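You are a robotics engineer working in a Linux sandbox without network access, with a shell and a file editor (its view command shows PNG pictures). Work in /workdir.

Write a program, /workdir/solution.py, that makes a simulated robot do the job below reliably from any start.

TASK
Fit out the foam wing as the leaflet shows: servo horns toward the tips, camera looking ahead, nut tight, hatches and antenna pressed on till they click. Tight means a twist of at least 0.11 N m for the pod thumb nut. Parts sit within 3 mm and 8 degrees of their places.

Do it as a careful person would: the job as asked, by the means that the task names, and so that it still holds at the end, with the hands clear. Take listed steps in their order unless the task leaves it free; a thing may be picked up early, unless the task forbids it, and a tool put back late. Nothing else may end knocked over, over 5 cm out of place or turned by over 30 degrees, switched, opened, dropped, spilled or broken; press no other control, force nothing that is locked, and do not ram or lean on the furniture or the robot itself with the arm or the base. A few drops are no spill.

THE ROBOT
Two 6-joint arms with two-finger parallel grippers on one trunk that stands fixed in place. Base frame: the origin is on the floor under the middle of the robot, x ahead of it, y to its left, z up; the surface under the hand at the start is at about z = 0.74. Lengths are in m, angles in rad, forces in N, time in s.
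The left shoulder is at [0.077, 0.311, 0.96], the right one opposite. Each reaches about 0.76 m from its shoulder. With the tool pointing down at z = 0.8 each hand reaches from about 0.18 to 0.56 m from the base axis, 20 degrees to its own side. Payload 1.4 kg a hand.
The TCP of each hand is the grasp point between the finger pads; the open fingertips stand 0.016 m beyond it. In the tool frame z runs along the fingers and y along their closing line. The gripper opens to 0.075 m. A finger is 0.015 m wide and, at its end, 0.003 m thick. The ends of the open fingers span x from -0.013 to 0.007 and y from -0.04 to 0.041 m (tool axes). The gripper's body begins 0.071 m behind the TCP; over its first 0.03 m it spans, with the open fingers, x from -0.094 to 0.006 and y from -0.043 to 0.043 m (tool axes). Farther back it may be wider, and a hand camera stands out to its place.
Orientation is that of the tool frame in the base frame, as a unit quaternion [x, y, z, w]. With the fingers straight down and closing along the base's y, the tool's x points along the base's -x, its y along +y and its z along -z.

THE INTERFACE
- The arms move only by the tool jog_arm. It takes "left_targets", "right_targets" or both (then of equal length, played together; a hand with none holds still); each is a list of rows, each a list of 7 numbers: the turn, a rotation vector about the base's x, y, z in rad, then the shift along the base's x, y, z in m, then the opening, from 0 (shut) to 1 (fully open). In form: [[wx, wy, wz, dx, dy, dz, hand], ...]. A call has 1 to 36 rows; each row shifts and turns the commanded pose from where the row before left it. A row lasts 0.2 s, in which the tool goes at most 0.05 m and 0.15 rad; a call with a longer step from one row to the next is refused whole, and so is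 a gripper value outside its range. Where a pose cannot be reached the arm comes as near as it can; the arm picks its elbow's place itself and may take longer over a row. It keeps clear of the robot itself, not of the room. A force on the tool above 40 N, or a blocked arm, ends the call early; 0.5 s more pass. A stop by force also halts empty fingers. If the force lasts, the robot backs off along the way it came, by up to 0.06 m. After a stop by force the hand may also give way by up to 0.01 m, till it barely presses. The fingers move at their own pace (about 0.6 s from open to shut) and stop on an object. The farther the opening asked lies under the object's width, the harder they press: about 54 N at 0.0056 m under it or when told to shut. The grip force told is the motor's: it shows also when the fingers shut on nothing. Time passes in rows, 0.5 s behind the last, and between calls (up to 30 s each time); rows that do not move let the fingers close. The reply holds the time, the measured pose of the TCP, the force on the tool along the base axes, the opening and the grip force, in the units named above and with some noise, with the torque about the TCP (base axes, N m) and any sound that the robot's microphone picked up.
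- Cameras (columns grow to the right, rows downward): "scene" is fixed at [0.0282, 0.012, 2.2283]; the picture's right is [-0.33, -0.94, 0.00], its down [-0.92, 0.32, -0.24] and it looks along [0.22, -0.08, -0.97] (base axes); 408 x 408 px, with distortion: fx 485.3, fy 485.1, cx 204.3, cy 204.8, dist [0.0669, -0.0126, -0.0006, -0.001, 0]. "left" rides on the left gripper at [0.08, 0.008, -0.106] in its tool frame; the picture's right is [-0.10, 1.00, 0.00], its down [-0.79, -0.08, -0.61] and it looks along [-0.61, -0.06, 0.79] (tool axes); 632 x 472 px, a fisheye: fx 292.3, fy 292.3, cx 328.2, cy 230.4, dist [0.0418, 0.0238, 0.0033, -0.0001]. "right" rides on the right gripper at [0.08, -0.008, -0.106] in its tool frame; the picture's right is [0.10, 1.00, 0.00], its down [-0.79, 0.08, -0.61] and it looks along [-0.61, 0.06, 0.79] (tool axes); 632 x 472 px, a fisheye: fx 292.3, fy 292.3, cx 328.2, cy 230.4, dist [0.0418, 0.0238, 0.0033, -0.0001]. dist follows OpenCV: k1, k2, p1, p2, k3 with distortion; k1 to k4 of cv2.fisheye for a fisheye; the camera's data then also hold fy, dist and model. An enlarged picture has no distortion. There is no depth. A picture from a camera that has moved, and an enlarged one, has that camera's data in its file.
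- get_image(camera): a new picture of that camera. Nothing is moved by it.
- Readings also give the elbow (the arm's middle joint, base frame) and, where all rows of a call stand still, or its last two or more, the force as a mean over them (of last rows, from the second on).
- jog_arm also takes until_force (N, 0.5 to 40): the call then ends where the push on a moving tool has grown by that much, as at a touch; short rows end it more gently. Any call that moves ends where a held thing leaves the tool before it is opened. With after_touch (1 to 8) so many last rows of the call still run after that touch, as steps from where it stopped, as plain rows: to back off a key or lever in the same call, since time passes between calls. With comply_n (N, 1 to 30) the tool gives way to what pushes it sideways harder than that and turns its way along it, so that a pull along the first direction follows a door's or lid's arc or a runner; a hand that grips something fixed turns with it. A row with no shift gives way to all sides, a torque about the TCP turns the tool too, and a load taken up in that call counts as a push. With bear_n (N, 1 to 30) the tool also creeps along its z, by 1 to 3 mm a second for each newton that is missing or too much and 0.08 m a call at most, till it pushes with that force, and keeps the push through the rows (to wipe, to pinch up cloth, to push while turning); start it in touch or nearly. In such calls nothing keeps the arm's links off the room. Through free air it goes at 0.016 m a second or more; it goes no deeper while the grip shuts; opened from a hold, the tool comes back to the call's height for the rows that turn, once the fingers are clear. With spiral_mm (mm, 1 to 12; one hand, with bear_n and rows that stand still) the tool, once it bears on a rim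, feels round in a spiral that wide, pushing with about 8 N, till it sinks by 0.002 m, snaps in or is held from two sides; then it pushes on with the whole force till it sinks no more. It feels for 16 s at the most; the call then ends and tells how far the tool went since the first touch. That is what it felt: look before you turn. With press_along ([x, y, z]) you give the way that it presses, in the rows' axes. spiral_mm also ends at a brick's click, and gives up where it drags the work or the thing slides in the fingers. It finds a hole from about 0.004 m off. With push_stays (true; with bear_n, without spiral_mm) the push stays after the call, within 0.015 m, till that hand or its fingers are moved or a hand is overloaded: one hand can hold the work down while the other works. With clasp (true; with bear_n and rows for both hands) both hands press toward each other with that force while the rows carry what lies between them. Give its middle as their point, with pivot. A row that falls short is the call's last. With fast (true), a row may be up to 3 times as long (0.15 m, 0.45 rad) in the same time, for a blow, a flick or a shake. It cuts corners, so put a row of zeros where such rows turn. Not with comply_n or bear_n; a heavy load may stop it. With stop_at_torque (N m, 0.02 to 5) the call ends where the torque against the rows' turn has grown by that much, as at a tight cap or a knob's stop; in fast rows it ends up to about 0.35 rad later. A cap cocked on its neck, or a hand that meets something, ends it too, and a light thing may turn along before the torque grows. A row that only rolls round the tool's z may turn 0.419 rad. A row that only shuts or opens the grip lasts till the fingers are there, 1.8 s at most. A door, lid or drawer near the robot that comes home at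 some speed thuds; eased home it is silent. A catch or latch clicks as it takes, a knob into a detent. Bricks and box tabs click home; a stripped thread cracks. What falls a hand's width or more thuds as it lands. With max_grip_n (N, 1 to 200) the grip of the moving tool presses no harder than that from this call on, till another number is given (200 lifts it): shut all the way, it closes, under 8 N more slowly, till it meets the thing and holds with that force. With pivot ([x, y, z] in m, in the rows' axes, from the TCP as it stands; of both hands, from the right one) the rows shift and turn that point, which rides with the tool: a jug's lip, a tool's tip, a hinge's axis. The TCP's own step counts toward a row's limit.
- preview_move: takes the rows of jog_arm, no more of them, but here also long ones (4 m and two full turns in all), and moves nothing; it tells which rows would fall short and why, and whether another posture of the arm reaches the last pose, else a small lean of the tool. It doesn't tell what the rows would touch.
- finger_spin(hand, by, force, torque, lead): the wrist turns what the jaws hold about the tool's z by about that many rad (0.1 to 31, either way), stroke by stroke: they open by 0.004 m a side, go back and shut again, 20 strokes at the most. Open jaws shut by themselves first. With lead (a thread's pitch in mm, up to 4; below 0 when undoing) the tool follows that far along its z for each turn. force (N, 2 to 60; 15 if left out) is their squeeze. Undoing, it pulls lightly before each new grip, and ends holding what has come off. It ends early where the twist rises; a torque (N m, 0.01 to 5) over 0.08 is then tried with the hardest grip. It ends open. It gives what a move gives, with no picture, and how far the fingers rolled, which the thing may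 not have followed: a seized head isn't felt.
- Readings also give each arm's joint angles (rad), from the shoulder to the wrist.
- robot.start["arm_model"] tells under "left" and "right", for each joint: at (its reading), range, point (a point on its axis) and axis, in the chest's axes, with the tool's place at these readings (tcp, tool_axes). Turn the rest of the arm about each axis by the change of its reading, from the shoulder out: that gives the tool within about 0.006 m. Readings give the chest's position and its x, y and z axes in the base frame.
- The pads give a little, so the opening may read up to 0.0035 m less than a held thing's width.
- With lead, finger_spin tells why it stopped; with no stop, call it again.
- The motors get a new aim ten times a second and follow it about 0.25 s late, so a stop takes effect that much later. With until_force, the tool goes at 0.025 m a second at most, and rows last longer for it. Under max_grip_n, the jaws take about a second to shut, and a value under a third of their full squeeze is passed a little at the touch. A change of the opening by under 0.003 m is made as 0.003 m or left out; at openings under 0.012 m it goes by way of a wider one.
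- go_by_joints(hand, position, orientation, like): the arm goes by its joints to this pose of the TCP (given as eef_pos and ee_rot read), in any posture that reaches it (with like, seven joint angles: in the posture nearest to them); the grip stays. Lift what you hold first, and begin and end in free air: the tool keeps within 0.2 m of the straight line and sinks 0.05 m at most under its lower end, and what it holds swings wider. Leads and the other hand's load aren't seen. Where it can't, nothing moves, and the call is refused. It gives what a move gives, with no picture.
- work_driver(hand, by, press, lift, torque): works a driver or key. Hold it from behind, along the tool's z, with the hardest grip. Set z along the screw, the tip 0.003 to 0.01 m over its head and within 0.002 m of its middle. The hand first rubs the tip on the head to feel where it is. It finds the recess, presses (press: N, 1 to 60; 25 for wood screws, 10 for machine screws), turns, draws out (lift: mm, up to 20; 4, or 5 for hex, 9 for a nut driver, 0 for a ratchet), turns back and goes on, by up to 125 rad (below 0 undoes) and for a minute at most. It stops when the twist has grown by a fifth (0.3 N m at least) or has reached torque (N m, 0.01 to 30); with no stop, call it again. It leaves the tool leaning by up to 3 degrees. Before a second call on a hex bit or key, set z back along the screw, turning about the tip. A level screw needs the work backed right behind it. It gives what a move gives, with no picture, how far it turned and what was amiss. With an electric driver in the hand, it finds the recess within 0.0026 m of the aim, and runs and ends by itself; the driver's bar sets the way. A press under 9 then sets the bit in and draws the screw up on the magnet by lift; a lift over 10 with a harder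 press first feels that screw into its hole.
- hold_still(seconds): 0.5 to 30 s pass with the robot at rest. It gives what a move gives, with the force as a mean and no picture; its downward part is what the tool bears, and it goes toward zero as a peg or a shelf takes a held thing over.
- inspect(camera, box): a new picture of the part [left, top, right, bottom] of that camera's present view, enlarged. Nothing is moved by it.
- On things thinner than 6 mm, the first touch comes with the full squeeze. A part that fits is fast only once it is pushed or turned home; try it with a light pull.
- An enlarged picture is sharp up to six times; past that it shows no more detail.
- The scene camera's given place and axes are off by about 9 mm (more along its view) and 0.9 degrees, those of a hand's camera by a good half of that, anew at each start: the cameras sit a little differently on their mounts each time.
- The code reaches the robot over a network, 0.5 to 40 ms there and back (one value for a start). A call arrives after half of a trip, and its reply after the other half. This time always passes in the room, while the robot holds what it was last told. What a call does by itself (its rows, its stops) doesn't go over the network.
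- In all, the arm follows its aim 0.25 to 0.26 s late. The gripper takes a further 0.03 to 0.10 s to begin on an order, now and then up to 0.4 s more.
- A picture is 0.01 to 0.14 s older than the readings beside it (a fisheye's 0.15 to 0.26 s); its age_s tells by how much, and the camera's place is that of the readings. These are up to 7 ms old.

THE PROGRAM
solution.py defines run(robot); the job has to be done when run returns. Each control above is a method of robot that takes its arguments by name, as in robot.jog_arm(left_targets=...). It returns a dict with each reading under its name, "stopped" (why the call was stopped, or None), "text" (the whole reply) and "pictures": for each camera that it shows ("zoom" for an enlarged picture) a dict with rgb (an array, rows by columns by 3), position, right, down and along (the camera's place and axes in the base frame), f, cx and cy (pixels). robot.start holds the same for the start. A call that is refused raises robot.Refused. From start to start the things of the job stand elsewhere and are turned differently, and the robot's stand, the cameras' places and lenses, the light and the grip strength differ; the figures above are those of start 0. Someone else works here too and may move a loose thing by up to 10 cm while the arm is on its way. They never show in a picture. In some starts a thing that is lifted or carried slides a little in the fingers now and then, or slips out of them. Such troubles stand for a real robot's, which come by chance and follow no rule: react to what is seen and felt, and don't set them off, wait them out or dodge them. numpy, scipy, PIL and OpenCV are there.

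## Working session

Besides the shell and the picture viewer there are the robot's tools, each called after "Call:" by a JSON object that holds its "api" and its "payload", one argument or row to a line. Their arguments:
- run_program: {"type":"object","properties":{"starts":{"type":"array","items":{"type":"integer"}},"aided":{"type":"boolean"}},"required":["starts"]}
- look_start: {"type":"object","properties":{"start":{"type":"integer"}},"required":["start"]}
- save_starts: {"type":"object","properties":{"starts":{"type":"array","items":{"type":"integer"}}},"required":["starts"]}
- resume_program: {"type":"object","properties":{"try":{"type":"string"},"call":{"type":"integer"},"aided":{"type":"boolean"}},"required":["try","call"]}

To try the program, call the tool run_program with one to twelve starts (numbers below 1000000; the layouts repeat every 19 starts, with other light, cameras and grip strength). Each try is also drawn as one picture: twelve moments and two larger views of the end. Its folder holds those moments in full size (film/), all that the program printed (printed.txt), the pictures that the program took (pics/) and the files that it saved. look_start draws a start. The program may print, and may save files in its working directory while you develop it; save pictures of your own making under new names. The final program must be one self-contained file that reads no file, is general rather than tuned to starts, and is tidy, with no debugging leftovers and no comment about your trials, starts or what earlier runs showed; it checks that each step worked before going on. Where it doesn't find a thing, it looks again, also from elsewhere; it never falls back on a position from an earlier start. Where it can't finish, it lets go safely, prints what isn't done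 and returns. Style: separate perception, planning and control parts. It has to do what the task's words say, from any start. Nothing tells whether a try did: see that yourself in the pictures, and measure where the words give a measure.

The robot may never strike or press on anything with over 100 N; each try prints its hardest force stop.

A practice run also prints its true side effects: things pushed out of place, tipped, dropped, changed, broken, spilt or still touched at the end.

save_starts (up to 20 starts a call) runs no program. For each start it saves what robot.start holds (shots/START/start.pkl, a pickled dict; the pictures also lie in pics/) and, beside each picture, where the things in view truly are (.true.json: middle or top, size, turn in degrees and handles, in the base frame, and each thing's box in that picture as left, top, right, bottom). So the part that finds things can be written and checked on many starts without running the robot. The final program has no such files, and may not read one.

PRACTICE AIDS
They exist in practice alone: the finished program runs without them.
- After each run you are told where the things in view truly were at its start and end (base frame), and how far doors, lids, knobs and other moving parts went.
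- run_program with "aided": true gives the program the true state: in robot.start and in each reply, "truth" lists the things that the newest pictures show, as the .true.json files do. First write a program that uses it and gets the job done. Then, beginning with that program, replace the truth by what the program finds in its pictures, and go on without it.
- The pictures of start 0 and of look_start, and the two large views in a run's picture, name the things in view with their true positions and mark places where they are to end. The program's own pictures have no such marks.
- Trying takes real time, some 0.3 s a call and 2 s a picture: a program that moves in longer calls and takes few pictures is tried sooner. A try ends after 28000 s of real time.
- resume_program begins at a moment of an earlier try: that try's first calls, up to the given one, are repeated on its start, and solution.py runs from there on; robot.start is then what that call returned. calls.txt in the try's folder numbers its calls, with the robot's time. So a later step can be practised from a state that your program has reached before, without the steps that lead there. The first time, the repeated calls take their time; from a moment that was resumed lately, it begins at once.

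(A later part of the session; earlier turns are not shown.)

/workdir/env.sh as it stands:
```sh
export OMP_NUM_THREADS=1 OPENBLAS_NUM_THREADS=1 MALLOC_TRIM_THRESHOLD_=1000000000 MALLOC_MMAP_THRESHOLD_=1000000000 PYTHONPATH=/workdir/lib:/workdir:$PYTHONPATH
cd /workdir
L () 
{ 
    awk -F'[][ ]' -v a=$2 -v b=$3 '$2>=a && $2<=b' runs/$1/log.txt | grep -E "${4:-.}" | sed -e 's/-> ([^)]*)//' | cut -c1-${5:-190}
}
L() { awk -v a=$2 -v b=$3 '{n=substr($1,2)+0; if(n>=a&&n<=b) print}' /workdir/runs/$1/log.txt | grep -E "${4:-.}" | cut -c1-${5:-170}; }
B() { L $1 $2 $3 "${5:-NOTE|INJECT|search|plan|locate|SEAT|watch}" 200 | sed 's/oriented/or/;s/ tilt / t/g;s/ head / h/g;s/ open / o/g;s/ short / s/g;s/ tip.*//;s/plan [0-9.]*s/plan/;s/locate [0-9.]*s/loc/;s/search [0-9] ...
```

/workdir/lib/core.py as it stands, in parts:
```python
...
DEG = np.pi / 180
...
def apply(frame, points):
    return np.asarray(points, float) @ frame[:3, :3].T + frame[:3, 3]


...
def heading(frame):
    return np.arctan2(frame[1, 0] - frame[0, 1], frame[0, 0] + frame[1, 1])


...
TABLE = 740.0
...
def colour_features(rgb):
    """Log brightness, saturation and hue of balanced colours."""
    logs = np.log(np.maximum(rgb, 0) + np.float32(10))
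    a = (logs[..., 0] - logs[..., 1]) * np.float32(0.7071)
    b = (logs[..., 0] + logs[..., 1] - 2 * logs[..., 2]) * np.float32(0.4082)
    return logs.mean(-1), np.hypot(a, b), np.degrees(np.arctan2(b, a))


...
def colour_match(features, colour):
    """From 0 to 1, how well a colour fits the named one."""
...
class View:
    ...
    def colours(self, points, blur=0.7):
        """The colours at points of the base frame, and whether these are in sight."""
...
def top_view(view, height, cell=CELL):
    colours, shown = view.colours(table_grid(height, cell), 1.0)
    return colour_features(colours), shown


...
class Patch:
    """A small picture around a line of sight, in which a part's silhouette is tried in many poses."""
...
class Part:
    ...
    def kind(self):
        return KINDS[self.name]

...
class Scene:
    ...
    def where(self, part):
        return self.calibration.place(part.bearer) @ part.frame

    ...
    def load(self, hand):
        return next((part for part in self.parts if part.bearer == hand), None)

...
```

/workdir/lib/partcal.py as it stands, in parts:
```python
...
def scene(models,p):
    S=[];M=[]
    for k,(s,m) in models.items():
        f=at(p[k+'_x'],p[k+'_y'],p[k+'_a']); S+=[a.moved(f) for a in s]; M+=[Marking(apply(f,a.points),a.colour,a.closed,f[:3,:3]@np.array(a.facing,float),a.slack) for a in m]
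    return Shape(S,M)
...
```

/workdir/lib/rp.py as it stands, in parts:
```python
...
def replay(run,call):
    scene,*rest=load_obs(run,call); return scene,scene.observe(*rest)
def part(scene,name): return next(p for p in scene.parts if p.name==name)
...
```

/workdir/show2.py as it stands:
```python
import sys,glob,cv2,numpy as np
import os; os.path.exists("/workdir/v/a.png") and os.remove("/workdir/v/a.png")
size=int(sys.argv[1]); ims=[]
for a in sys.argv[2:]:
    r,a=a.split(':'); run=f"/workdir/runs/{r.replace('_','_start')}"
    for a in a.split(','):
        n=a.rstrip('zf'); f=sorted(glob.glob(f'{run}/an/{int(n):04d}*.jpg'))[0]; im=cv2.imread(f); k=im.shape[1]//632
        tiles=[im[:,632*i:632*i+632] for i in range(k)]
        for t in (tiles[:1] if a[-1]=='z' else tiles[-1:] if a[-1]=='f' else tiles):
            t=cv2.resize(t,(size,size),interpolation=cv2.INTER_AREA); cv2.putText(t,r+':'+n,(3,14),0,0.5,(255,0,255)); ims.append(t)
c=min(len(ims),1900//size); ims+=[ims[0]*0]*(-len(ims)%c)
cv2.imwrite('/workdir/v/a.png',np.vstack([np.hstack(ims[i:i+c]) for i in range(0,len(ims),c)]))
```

View /workdir/v/a.png

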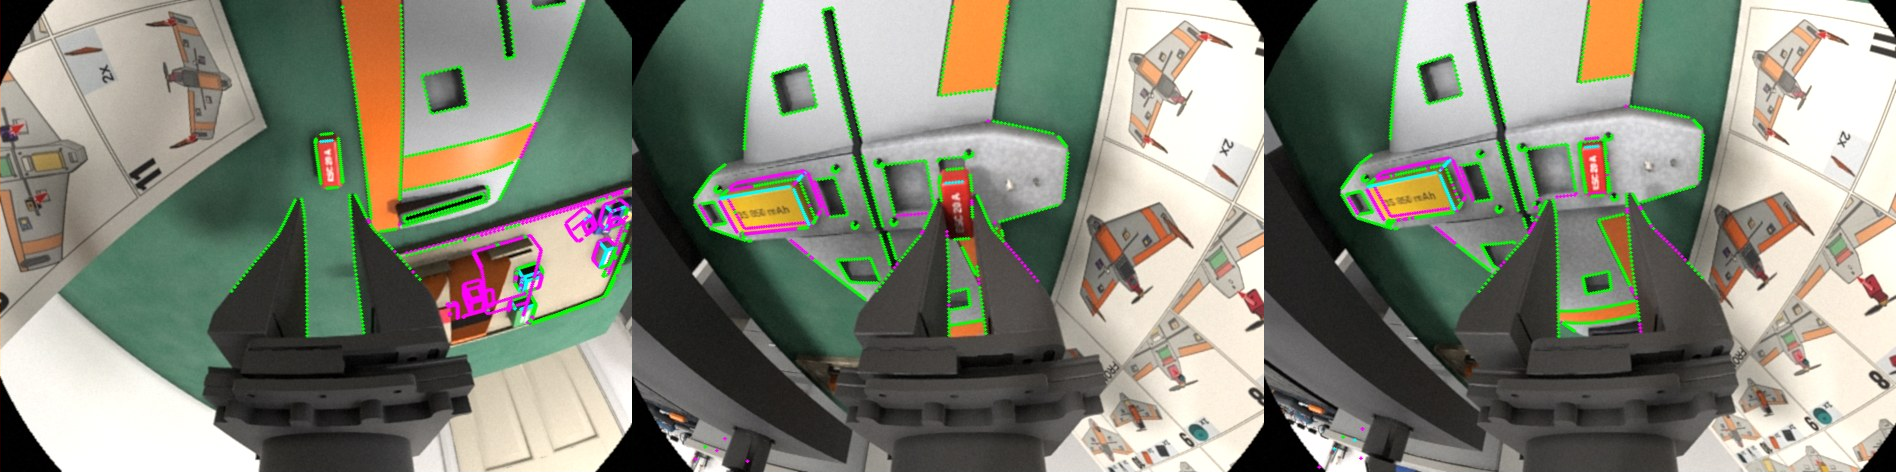

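```bash
cd /workdir; source env.sh; cat > t28.py <<'E'
import sys,glob,pickle; sys.path[:0]=['lib']
from core import *
import core
sys.modules['__main__'].__dict__.update(core.__dict__)
for f in sorted(glob.glob('runs/033_start*/cp')):
    cps=sorted(glob.glob(f+'/*'))
    for c in (cps[0],cps[len(cps)//2]):
        job=pickle.load(open(c,'rb')); s=job.scene
        print(c[9:28],[(p.bearer and p.bearer[:4],p.frame is not None and (p.frame[:3,3].round().astype(int).tolist(),round(heading(p.frame)/DEG),round(p.frame[2,2],2)),round(p.score,2)) for p in s.parts if p.name=='fin'])
E
python3 t28.py | cut -c1-150; L 033_start106 0 40 'search' 250
```

```text
start100/cp/0020_ba [('gear', ([20, -62, 3], 0, np.float64(1.0)), np.float64(0.7)), ('gear', ([103, -62, 3], 0, np.float64(1.0)), np.float64(0.71))]
start100/cp/0185_ov [('gear', ([21, -64, 3], 0, np.float64(1.0)), np.float64(0.7)), ('gear', ([103, -63, 4], 0, np.float64(1.0)), np.float64(0.71))]
start101/cp/0020_au [('gear', ([22, -63, 3], 0, np.float64(1.0)), np.float64(0.68)), ('gear', ([103, -62, 3], 0, np.float64(1.0)), np.float64(0.66))]
start101/cp/0223_ov [('gear', ([20, -63, 4], 0, np.float64(1.0)), np.float64(0.68)), ('gear', ([103, -62, 3], 0, np.float64(1.0)), np.float64(0.66))]
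start102/cp/0024_sp [('gear', ([22, -63, 3], 0, np.float64(1.0)), np.float64(0.75)), ('gear', ([106, -63, 4], 0, np.float64(1.0)), np.float64(0.7))]
start102/cp/0226_sa [('gear', ([23, -60, 1], 0, np.float64(1.0)), np.float64(0.75)), ('gear', ([106, -63, 4], 0, np.float64(1.0)), np.float64(0.7))]
start103/cp/0020_ba [('gear', ([20, -62, 4], -1, np.float64(1.0)), np.float64(0.81)), ('gear', ([103, -62, 3], 0, np.float64(1.0)), np.float64(0.78))]
start103/cp/0185_ov [('gear', ([20, -62, 4], -1, np.float64(1.0)), np.float64(0.81)), ('gear', ([103, -63, 3], 0, np.float64(1.0)), np.float64(0.78))]
start104/cp/0016_au [('gear', ([22, -63, 3], 0, np.float64(1.0)), np.float64(0.66)), ('gear', ([103, -63, 3], 0, np.float64(1.0)), np.float64(0.69))]
start104/cp/0398_ov [('gear', ([24, -63, 4], 0, np.float64(1.0)), np.float64(0.66)), ('gear', ([106, -63, 3], 0, np.float64(1.0)), np.float64(0.69))]
start105/cp/0033_sp [('gear', ([22, -63, 3], 0, np.float64(1.0)), np.float64(0.71)), ('gear', ([103, -62, 4], 0, np.float64(1.0)), np.float64(0.68))]
start105/cp/0421_sa [('gear', ([22, -63, 3], 0, np.float64(1.0)), np.float64(0.71)), ('gear', ([103, -62, 4], 0, np.float64(1.0)), np.float64(0.68))]
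start106/cp/0039_ba [('gear', ([23, -63, 3], 0, np.float64(1.0)), np.float64(0.67)), (None, False, 0.0)]
start106/cp/0317_ov [('gear', ([23, -63, 3], 0, np.float64(1.0)), np.float64(0.67)), (None, False, 0.0)]
start107/cp/0016_au [('gear', ([23, -63, 4], 0, np.float64(1.0)), np.float64(0.69)), ('gear', ([103, -63, 3], 0, np.float64(1.0)), np.float64(0.74))]
start107/cp/0306_ov [('gear', ([23, -63, 4], 0, np.float64(1.0)), np.float64(0.69)), ('gear', ([103, -63, 3], 0, np.float64(1.0)), np.float64(0.74))]
start108/cp/0016_sp [('gear', ([21, -63, 4], 0, np.float64(1.0)), np.float64(0.69)), ('gear', ([104, -63, 3], 0, np.float64(1.0)), np.float64(0.71))]
start108/cp/0217_sa [('gear', ([20, -62, 4], 0, np.float64(1.0)), np.float64(0.69)), ('gear', ([104, -61, 3], 0, np.float64(1.0)), np.float64(0.71))]
start109/cp/0032_ba [('gear', ([21, -63, 3], 0, np.float64(1.0)), np.float64(0.76)), ('gear', ([103, -63, 4], 0, np.float64(1.0)), np.float64(0.75))]
start109/cp/0396_ov [('gear', ([21, -64, 4], 0, np.float64(1.0)), np.float64(0.76)), ('gear', ([103, -63, 4], 0, np.float64(1.0)), np.float64(0.75))]
start110/cp/0020_au [('gear', ([21, -62, 4], 0, np.float64(1.0)), np.float64(0.66)), ('gear', ([103, -62, 4], 0, np.float64(1.0)), np.float64(0.69))]
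start110/cp/0461_ov [('wing', ([34, 251, 12], -9, np.float64(0.24)), np.float64(0.57)), ('left', ([34, 0, 70], -2, np.float64(-0.97)), np.float64(0.78
start111/cp/0020_sp [('gear', ([21, -63, 3], 0, np.float64(1.0)), np.float64(0.73)), ('gear', ([103, -62, 3], 0, np.float64(1.0)), np.float64(0.72))]
start111/cp/0301_sa [('gear', ([21, -63, 3], 0, np.float64(1.0)), np.float64(0.73)), ('gear', ([103, -62, 3], 0, np.float64(1.0)), np.float64(0.72))]
[8 9s] search 16s servo:0.65 servo:0.66 batte:0.58 autop:0.73 recei:0.80 motor:0.76 trans:0.70 satel:0.76 pod:0.87 camer:0.61 fin:0.67 fin:0.00
[12 20s] search 7s servo:0.65 servo:0.66 batte:0.58 autop:0.73 recei:0.80 motor:0.76 trans:0.70 satel:0.76 pod:0.87 camer:0.61 fin:0.67 fin:0.00
[16 30s] search 3s servo:0.65 servo:0.66 batte:0.58 autop:0.73 recei:0.80 motor:0.76 trans:0.70 satel:0.76 pod:0.87 camer:0.61 fin:0.67 fin:0.00
[24 42s] search 12s spar:0.82 nut:0.54 tail :0.71 nose :0.78 anten:0.00
[28 50s] search 10s spar:0.82 nut:0.58 tail :0.71 nose :0.78 anten:0.53*
```

```bash
cd /workdir; source env.sh; L 033_start108 250 268 '' 150 | cut -d' ' -f1,3- | head -20; sed -n 60,141p src/f_calibration.py | grep -n "def learn" -A28; python3 show2.py 520 033_108:260f,258f 2>&1 | tail -1; ls runs/033_start108/an | tr '\n' ' ' | grep -o "02[5-7][0-9]" | tr '\n' ' '
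```

```text
[250 L 2r (-4.4 2.3 -19.2) -> (234.6 -127.4 772.6) F (0.1 -0.8 1.0) w22.8    
[251 L 3r (0.5 -0.6 -8.2) -> (233.4 -128.0 764.7) F (0.7 -0.7 0.5) w22.8    
[252 L 3r (1.6 -0.0 -3.8) -> (233.2 -128.2 760.9) F (-0.2 0.0 -0.4) w22.8    
[253 L 1r (0.0 0.0 0.0) -> (233.6 -127.5 759.8) F (0.0 0.1 0.8) w46.0    
[254 L 4r (0.1 0.1 45.1) -> (233.0 -127.3 801.4) F (-0.1 0.3 0.6) w46.0    
[254 plan 1.5s satellite receiver satellite receiver 4.0 right tilt 45 head -90 open 33 short 0.0 > right tilt 45 head 86 open 28 short 7.5 tip 
[255 L 20r (25.4 638.8 155.0) -> (268.1 504.8 960.6) F (-0.7 -0.3 -1.4) w46.0    
[256 R 10r (-31.2 343.6 -147.0) -> (231.5 -167.4 816.5) F (0.3 0.1 1.9) w32.8    
[258 look R wing (1.6 -1.0 -0.5 | -0.2 -0.4 -0.0)
[258 locate 1.1s satellite True 0.66 (-0.4 3.5 -6.0 | -0.2 0.0 -0.0) up 0.00 oriented True
[259 R 3r (-0.6 21.3 -35.0) -> (234.4 -147.0 783.3) F (0.0 0.2 0.7) w32.8    
[260 R 3r (-3.1 -0.1 -12.0) -> (231.3 -146.8 773.2) F (0.3 -0.6 0.9) w32.8    
[261 R 2r (0.2 -0.3 -7.5) -> (231.0 -146.9 772.8) F (-3.9 -5.7 16.4) w32.8    
[262 R 1r (0.6 -0.0 -6.8) -> (230.8 -146.7 771.9) F (-5.1 -10.0 33.7) w32.8    
[263 R 1r (0.8 -0.3 -5.9) -> (229.9 -146.3 774.8) F (0.3 -0.2 0.8) w32.8     stopped in row 1 (right hand): the force on the tool passed its lim
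[264 R 1r (1.8 -0.6 -8.8) -> (231.6 -146.2 772.5) F (-3.7 -8.0 26.6) w32.8    
[264 NOTE the fingers did not get around the satellite
[265 R 4r (0.3 0.0 52.6) -> (231.5 -146.3 814.6) F (-0.1 -0.9 -0.8) w32.8    
[265 plan 15.9s satellite receiver satellite receiver 6.4 right tilt 45 head -90 open 33 short 0.0 > right tilt 45 head 86 open 28 short 7.5 tip
[266 R 1r (-0.1 -16.1 -0.2) -> (231.6 -161.8 813.3) F (-1.3 0.3 -0.3) w32.8    
47:    def learn(self, hand, read, name, seen, information):
48-        """Takes in that a thing was seen at the pose `seen` in the camera's frame."""
49-        noise = np.linalg.inv(information + np.linalg.inv(spread(100, 30))) + spread(0.05, 0.02)
50-        miss = as_step(inv(self.place(name)) @ self.camera(hand, read) @ seen)
51-        for millimetres, degrees in ((5, 1.5), (15, 5), (60, 20)):
52-            if miss @ np.linalg.solve(self.doubt(hand, read, self.place(name), name) + noise, miss) > 22:
53-                self.loosen(name, millimetres, degrees)
54-                self.shake(hand)
55-        before = self.state.copy()
56-        for _ in range(3):
57-            rows = self.sensitivity(hand, read, self.place(name), name)
58-            miss = as_step(inv(self.place(name)) @ self.camera(hand, read) @ seen)
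59-            gain = self.covariance @ rows.T @ np.linalg.inv(rows @ self.covariance @ rows.T + noise)
60-            self.state = before + gain @ (miss + rows @ (self.state - before))
61-        self.covariance -= gain @ rows @ self.covariance
62-        self.covariance = (self.covariance + self.covariance.T) / 2
63-
64-
65-def fit_mount(pictures, nominal, opening):
66-    """The camera's true pose in the tool's frame, from where the fingers show in its pictures."""
67-    covariance = adjoint(nominal) @ spread((3, 3.5, 7), 0.3) @ adjoint(nominal).T
68-    tries = [fit_shape(pictures, fingers(opening), shift(*offset) @ inv(nominal), covariance, (5, 3, 1.5, 1), prior=inv(nominal))
69-             for offset in [(0, 0, 0), (0, 0, 9), (0, 0, -9), (5, 0, 0), (-5, 0, 0), (0, 6, 0), (0, -6, 0)]]
70-    best = max(tries, key=lambda fit: fit.support)
71-    return inv(best.frame), best.support
72-
73-
74-def foam_balance(view, wing):
75-    """Gains for red, green and blue that make the wing's foam a neutral, light grey."""
IndexError: list index out of range
0258 0268 0279 
```

```bash
cd /workdir; source env.sh; python3 - <<'E'
import cv2,numpy as np,glob
a=cv2.imread('runs/033_start108/an/0258.jpg'); b=cv2.imread('runs/033_start108/an/0268.jpg')
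cv2.imwrite('v/a.png',cv2.resize(np.hstack([a,b[:,-632:]]),None,fx=.8,fy=.8))
E
```

```text
(no output)
```

View /workdir/v/a.png

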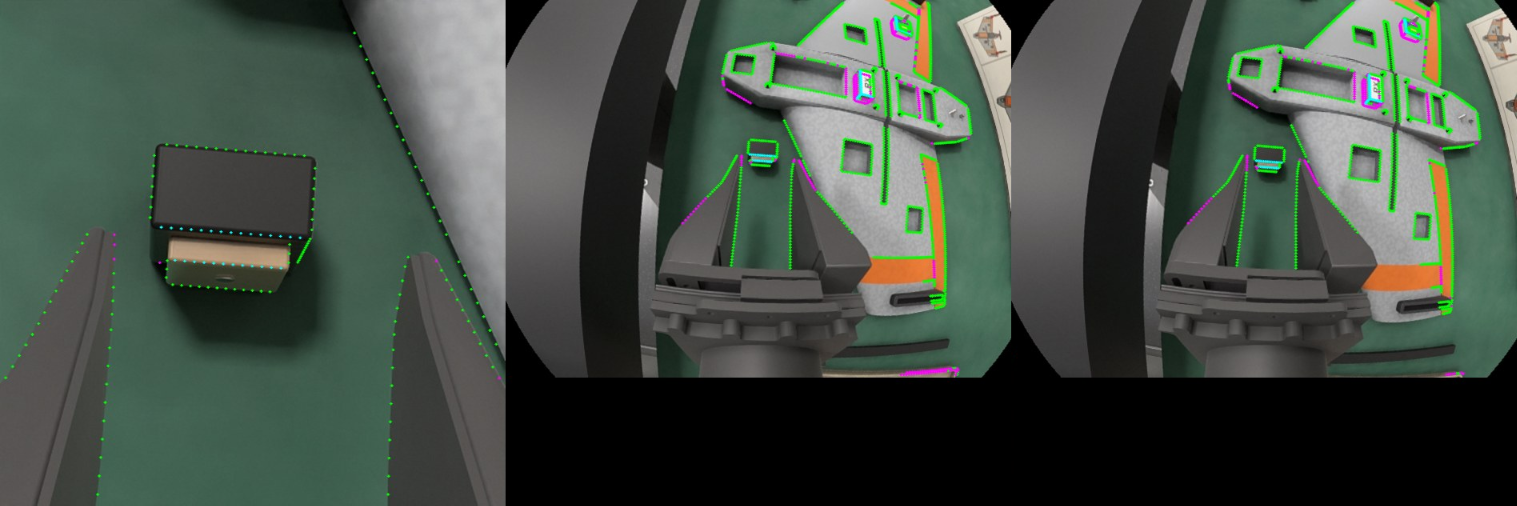

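```bash
cd /workdir; source env.sh; sed -n 1,10p src/d_fit.py; sed -n 56,62p src/d_fit.py; cat t26.py | head -30; cat lib/rp.py; B 033_start104 40 75 8 '' 140; python3 show2.py 400 033_104:65f,68f,71f,74f | tail -1
```

```text
# ======================================================================================
# Perception: pictures, colours and the fit of a shape to the edges in a picture
# ======================================================================================

# Hue in degrees, its tolerance, and the usual saturation, in the measure of colour_features.
HUES = {"blue": (-116, 22, 0.75), "yellow": (82, 14, 1.0), "gold": (79, 16, 0.85), "green": (168, 24, 0.55),
        "red": (33, 14, 1.0), "crimson": (12, 14, 0.95), "purple": (-55, 25, 0.75), "teal": (-148, 20, 0.8),
        "orange": (62, 12, 1.0), "tray": (68, 30, 0.19), "table": (178, 25, 0.25)}
GLARE = 5.3     # above this log brightness, yellow bleaches

        return ramp(brightness, 4.6, 5.0) * warm * ramp(saturation, 0.08, 0.15) * ramp(saturation, 0.55, 0.4)
    if colour == "foam":
        return ramp(brightness, 4.3, 4.7) * ramp(saturation, 0.17, 0.1)
    return ramp(brightness, 4.7, 5.0) * ramp(saturation + 0.04 * warm, 0.175, 0.115)


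class Picture:
from rp import *
for a in sys.argv[2:]:
    run,cs=a.split(':')
    for c in cs.split(','):
        sc,v=replay(run,int(c)); p=part(sc,sys.argv[1]); at=p.lost_at if p.lost_at is not None else sc.wing[:3,3]; sc.lose(p,at); t=time.time(); sc.search(v,[p],at)
        print(run,c,'%.1fs %.2f'%(time.time()-t,p.score),p.lies and (apply(inv(sc.wing)@sc.where(p),p.kind.centre).round(1),sc.where(p)[2,:3]),sc.fell_into(v,p,next(s for s in SEATS if s.kind==p.name)))
"""offline replay of an observation"""
from cal import *
import core
def load_obs(run,call):
    a,b=run.split('_'); scene,hand,shots,opening,others=pickle.load(open(f'/workdir/runs/{a}_start{b}/obs/{call:04d}.pkl','rb'))
    for s in shots: s['rgb']=np.ascontiguousarray(cv2.imdecode(s['rgb'],1)[...,::-1])
    for p in scene.parts:
        if p.seat: p.seat=next(s for s in SEATS if s.name==p.seat.name)
    return scene,hand,shots,opening,others
def replay(run,call):
    scene,*rest=load_obs(run,call); return scene,scene.observe(*rest)
def part(scene,name): return next(p for p in scene.parts if p.name==name)
def f6(s): return '('+' '.join(f'{x:.1f}' for x in s[:3])+' | '+' '.join(f'{x/DEG:.1f}' for x in s[3:])+')'
[40] loc autopilot True 0.42 (-0.5 2.0 -1.7 | 0.0 -0.0 1.5) up -1.00 or True
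[52] watch True (0.8 -0.0 -2.4 | 0.0 -0.3 -0.0)
[61] plan autopilot table 7.6 left t45 h-90 o35 s0.0 > left t45 h68 o30 s0.0
[65] loc autopilot False 0.65 (0.0 0.0 0.0 | 0.0 0.0 0.0) up -1.00 or True
[65] srch autop:0.00
[69] srch autop:0.00
[72] srch autop:0.00Traceback (most recent call last):
  File "/workdir/show2.py", line 7, in <module>
    n=a.rstrip('zf'); f=sorted(glob.glob(f'{run}/an/{int(n):04d}*.jpg'))[0]; im=cv2.imread(f); k=im.shape[1]//632
                        ~~~~~~~~~~~~~~~~~~~~~~~~~~~~~~~~~~~~~~~~~~~~~~~~^^^
IndexError: list index out of range
```

View /workdir/v/a.png

```text
The path /workdir/v/a.png does not exist. Please provide a valid path.
```

```bash
cd /workdir; source env.sh; cat > t29.py <<'E'
from rp import *
ims=[]
for c in (40,65,69):
    sc,v=replay('033_104',c); p=part(sc,'autopilot'); 
    if p.lies: F=sc.where(p)
    pt=apply(F,p.kind.spot); pa=Patch(v,p.kind,pt,25); col,sh=v.colours(pa.points,1.0); f=colour_features(col); n=len(col)//2
    print(c,[ (round(float(np.median(x[n-4:n+4,n-4:n+4])),2),round(float(np.median(x[sh])),2)) for x in f])
    ims.append(cv2.resize(np.vstack([col.clip(0,255).astype(np.uint8),np.dstack([pa.matches['green']*255]*3).astype(np.uint8)]),(300,600),interpolation=0))
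cv2.imwrite('v/a.png',np.hstack(ims)[...,::-1])
# statistics over all runs: autopilot in tray vs table
import glob
for r in sorted(glob.glob('runs/033_start*')):
    for c in (8,12):
        try: sc,v=replay('033_'+r.split('start')[1],c)
        except Exception as e: continue
        job=pickle.load(open(sorted(glob.glob(r+'/cp/*'))[0],'rb')); p=part(job.scene,'autopilot')
        if not p.lies or v.hand!='left': continue
        F=job.scene.where(p); col,sh=v.colours(apply(F,np.array([[(x,y,16) for x in (-10,-8,8,10) for y in (-15,-5,5,15)]],float)))
        ft,s=top_view(v,TABLE); m=(colour_match(ft,'table')>0.3)&s
        print(r[-3:],np.median(np.array(colour_features(col))[:,0],1).round(2),'table',[np.percentile(x[m],(10,50,90)).round(2).tolist() for x in ft]); break
E
python3 t29.py
```

```text
40 [(5.15, 4.29), (0.21, 0.24), (160.64, 59.83)]
65 [(4.23, 4.18), (0.42, 0.25), (162.97, -85.12)]
69 [(4.37, 4.58), (0.52, 0.26), (167.32, -177.07)]
100 [  4.96   0.49 167.07] table [[4.48, 4.62, 4.78], [0.22, 0.26, 0.28], [-179.47, -176.88, 179.05]]
101 [  4.77   0.5  166.39] table [[4.4, 4.58, 4.82], [0.22, 0.25, 0.28], [-179.44, -176.64, 179.44]]
102 [  4.7    0.47 164.6 ] table [[4.24, 4.45, 4.7], [0.21, 0.24, 0.27], [-179.29, 171.42, 179.22]]
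103 [  4.98   0.21 146.79] table [[4.24, 4.38, 4.7], [0.22, 0.25, 0.28], [-179.44, 174.44, 179.34]]
104 [  4.85   0.54 169.42] table [[4.44, 4.55, 4.77], [0.2, 0.25, 0.28], [-179.37, -176.86, 177.64]]
105 [ 5.09  0.16 70.36] table [[4.07, 4.48, 4.73], [0.2, 0.24, 0.27], [165.87, 176.69, 178.86]]
106 [ 5.18  0.16 70.13] table [[4.26, 4.7, 5.07], [0.23, 0.26, 0.29], [-179.51, -176.55, 178.93]]
107 [  4.83   0.54 167.24] table [[4.45, 4.64, 4.87], [0.22, 0.25, 0.28], [-179.3, -177.13, 179.21]]
108 [  4.78   0.48 165.37] table [[4.38, 4.56, 4.8], [0.22, 0.25, 0.28], [-179.61, 163.53, 179.68]]
109 [ 5.17  0.15 71.53] table [[4.14, 4.55, 4.86], [0.21, 0.26, 0.29], [-179.25, -177.17, 179.1]]
110 [  4.87   0.53 167.39] table [[4.33, 4.5, 4.79], [0.23, 0.26, 0.29], [-179.49, -177.42, 179.24]]
111 [  4.98   0.36 163.67] table [[4.28, 4.61, 4.84], [0.21, 0.25, 0.28], [-179.39, -177.26, 179.25]]
```

View /workdir/v/a.png

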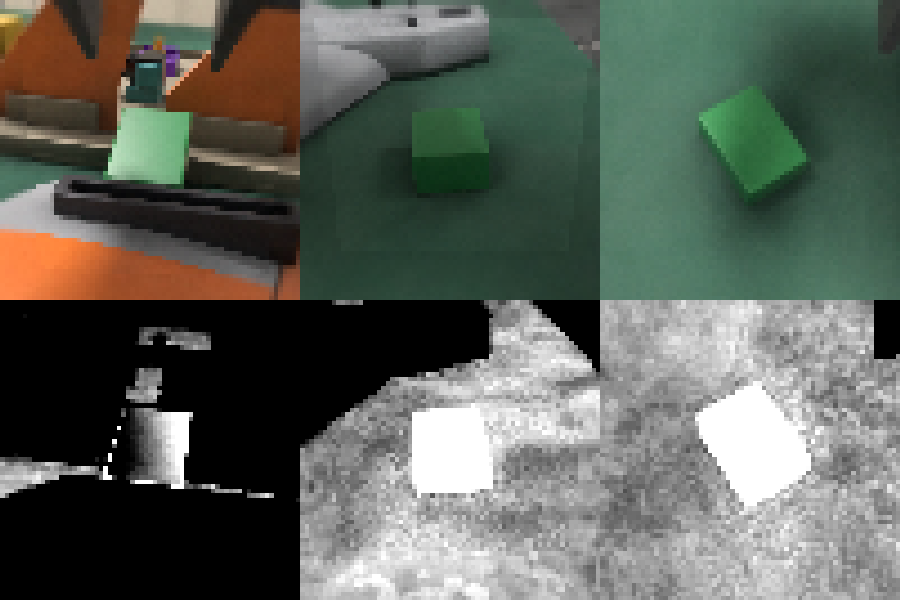

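```bash
cd /workdir; source env.sh; grep -n "def margin" -A9 src/f_calibration.py src/h_arm.py | cut -d- -f3- ; grep -n "def reading" -A8 src/f_calibration.py | cut -d- -f2-; grep -n "HANDS\b.*=\|^SIDE" src/a_base.py; cat ed.py; B 033_start105 300 420 14 'NOTE|plan|locate|SEAT' 130
```

```text
src/f_calibration.py:40:    def margin(self, hand, tool):
        """How far, in rad, an arm is from its limits when the tool truly has this pose.  The trunk is
        one of them, as the controller keeps the hand, as it reads it, 6 mm off."""
        kinematics = self.kinematics[hand]
        angles = kinematics.angles(tool)
        read = angles - self.state[self.slot[hand]:][:6]
        return np.minimum.reduce([kinematics.margin(angles), kinematics.margin(read), (room_to_shelf(kinematics.tool(read)) - 4) / 50])

    def mount(self, hand):
        return shift(0, 0, TIP) @ turn(self.state[self.slot[hand] + 6:][:3]) @ shift(0, 0, -TIP) @ self.mounts[hand]

src/h_arm.py:43:    def margin(self, angles):
        """How far the joints are from their limits; a straight elbow is shunned most, as it moves in jerks."""
        return np.minimum((angles - self.limits[:, 0]) * (1, 1, 0.55, 1, 1, 1), self.limits[:, 1] - angles).min(-1)

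    def joints(self, angles):
        """A point on each joint's axis, and the axes."""
        yaw, lift, bend, wrist, tilt, _ = np.moveaxis(angles, -1, 0)
        out, side = level_axes(yaw)
        pitch = lift + bend + wrist
        shoulder = self.base + self.shoulder * out
33:    def reading(self, hand, tool):
        """The reading at which a tool truly has this pose."""
        read = tool
        for _ in range(5):
            read = read @ np.linalg.inv(self.tool(hand, read)) @ tool
        return read

    def margin(self, hand, tool):
        """How far, in rad, an arm is from its limits when the tool truly has this pose.  The trunk is
def sub(f,a,b):
    f='/workdir/src/'+f; s=open(f).read(); assert s.count(a)==1,(f,a,s.count(a)); open(f,'w').write(s.replace(a,b))
def cut(f,a,b,new):
    f='/workdir/src/'+f; s=open(f).read(); assert s.count(a)==1,(f,a,s.count(a)); i=s.index(a); j=s.index(b,i) if b else len(s); open(f,'w').write(s[:i]+new+s[j:])
[303] SEAT radio receiver False out 0.0 0.00 (0.0 0.0 0.0 | 0.0 0.0 0.0) T (116.0 99.0 11.0) y44 t167 z [0, 22]
[306] SEAT radio receiver False out 0.0 0.00 (0.0 0.0 0.0 | 0.0 0.0 0.0) T (116.0 99.0 11.0) y44 t167 z [0, 22]
[310] plan radio receiver radio receiver 2.5 left t29 h-41 o23 s0.0 > left t30 h-88 o18 s4.5
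[313] loc receiver True 0.57 (8.6 2.4 10.6 | 5.4 -100.5 -0.2) up 0.14 or False
[317] loc receiver True 0.54 (-1.1 0.7 11.4 | -1.9 171.8 -0.4) up -0.00 or False
[320] loc receiver True 0.58 (-1.1 1.9 -0.5 | 0.6 7.9 -0.1) up -0.14 or False
[323] loc receiver True 0.60 (-2.0 0.5 -0.6 | -0.1 1.9 -1.2) up -0.17 or False
[326] loc receiver True 0.73 (2.9 -1.7 0.0 | -2.2 -9.5 0.8) up -0.00 or False
[326] plan radio receiver table 8.1 right t51 h-43 o24 s0.0 > right t30 h135 o19 s0.0
[329] loc receiver False 0.73 (0.0 0.0 0.0 | 0.0 0.0 0.0) up -0.00 or True
[335] plan radio receiver radio receiver 1.3 right t15 h135 o20 s0.0 > right t15 h92 o18 s3.0
[338] loc receiver True 0.75 (-7.9 -1.5 8.0 | -0.2 90.0 0.2) up 0.00 or False
[341] loc receiver True 0.49 (-6.7 -0.2 -1.5 | -0.4 8.1 10.0) up -0.14 or False
[344] loc receiver True 0.59 (4.5 4.9 5.2 | 3.2 -24.9 -10.3) up 0.28 or False
```

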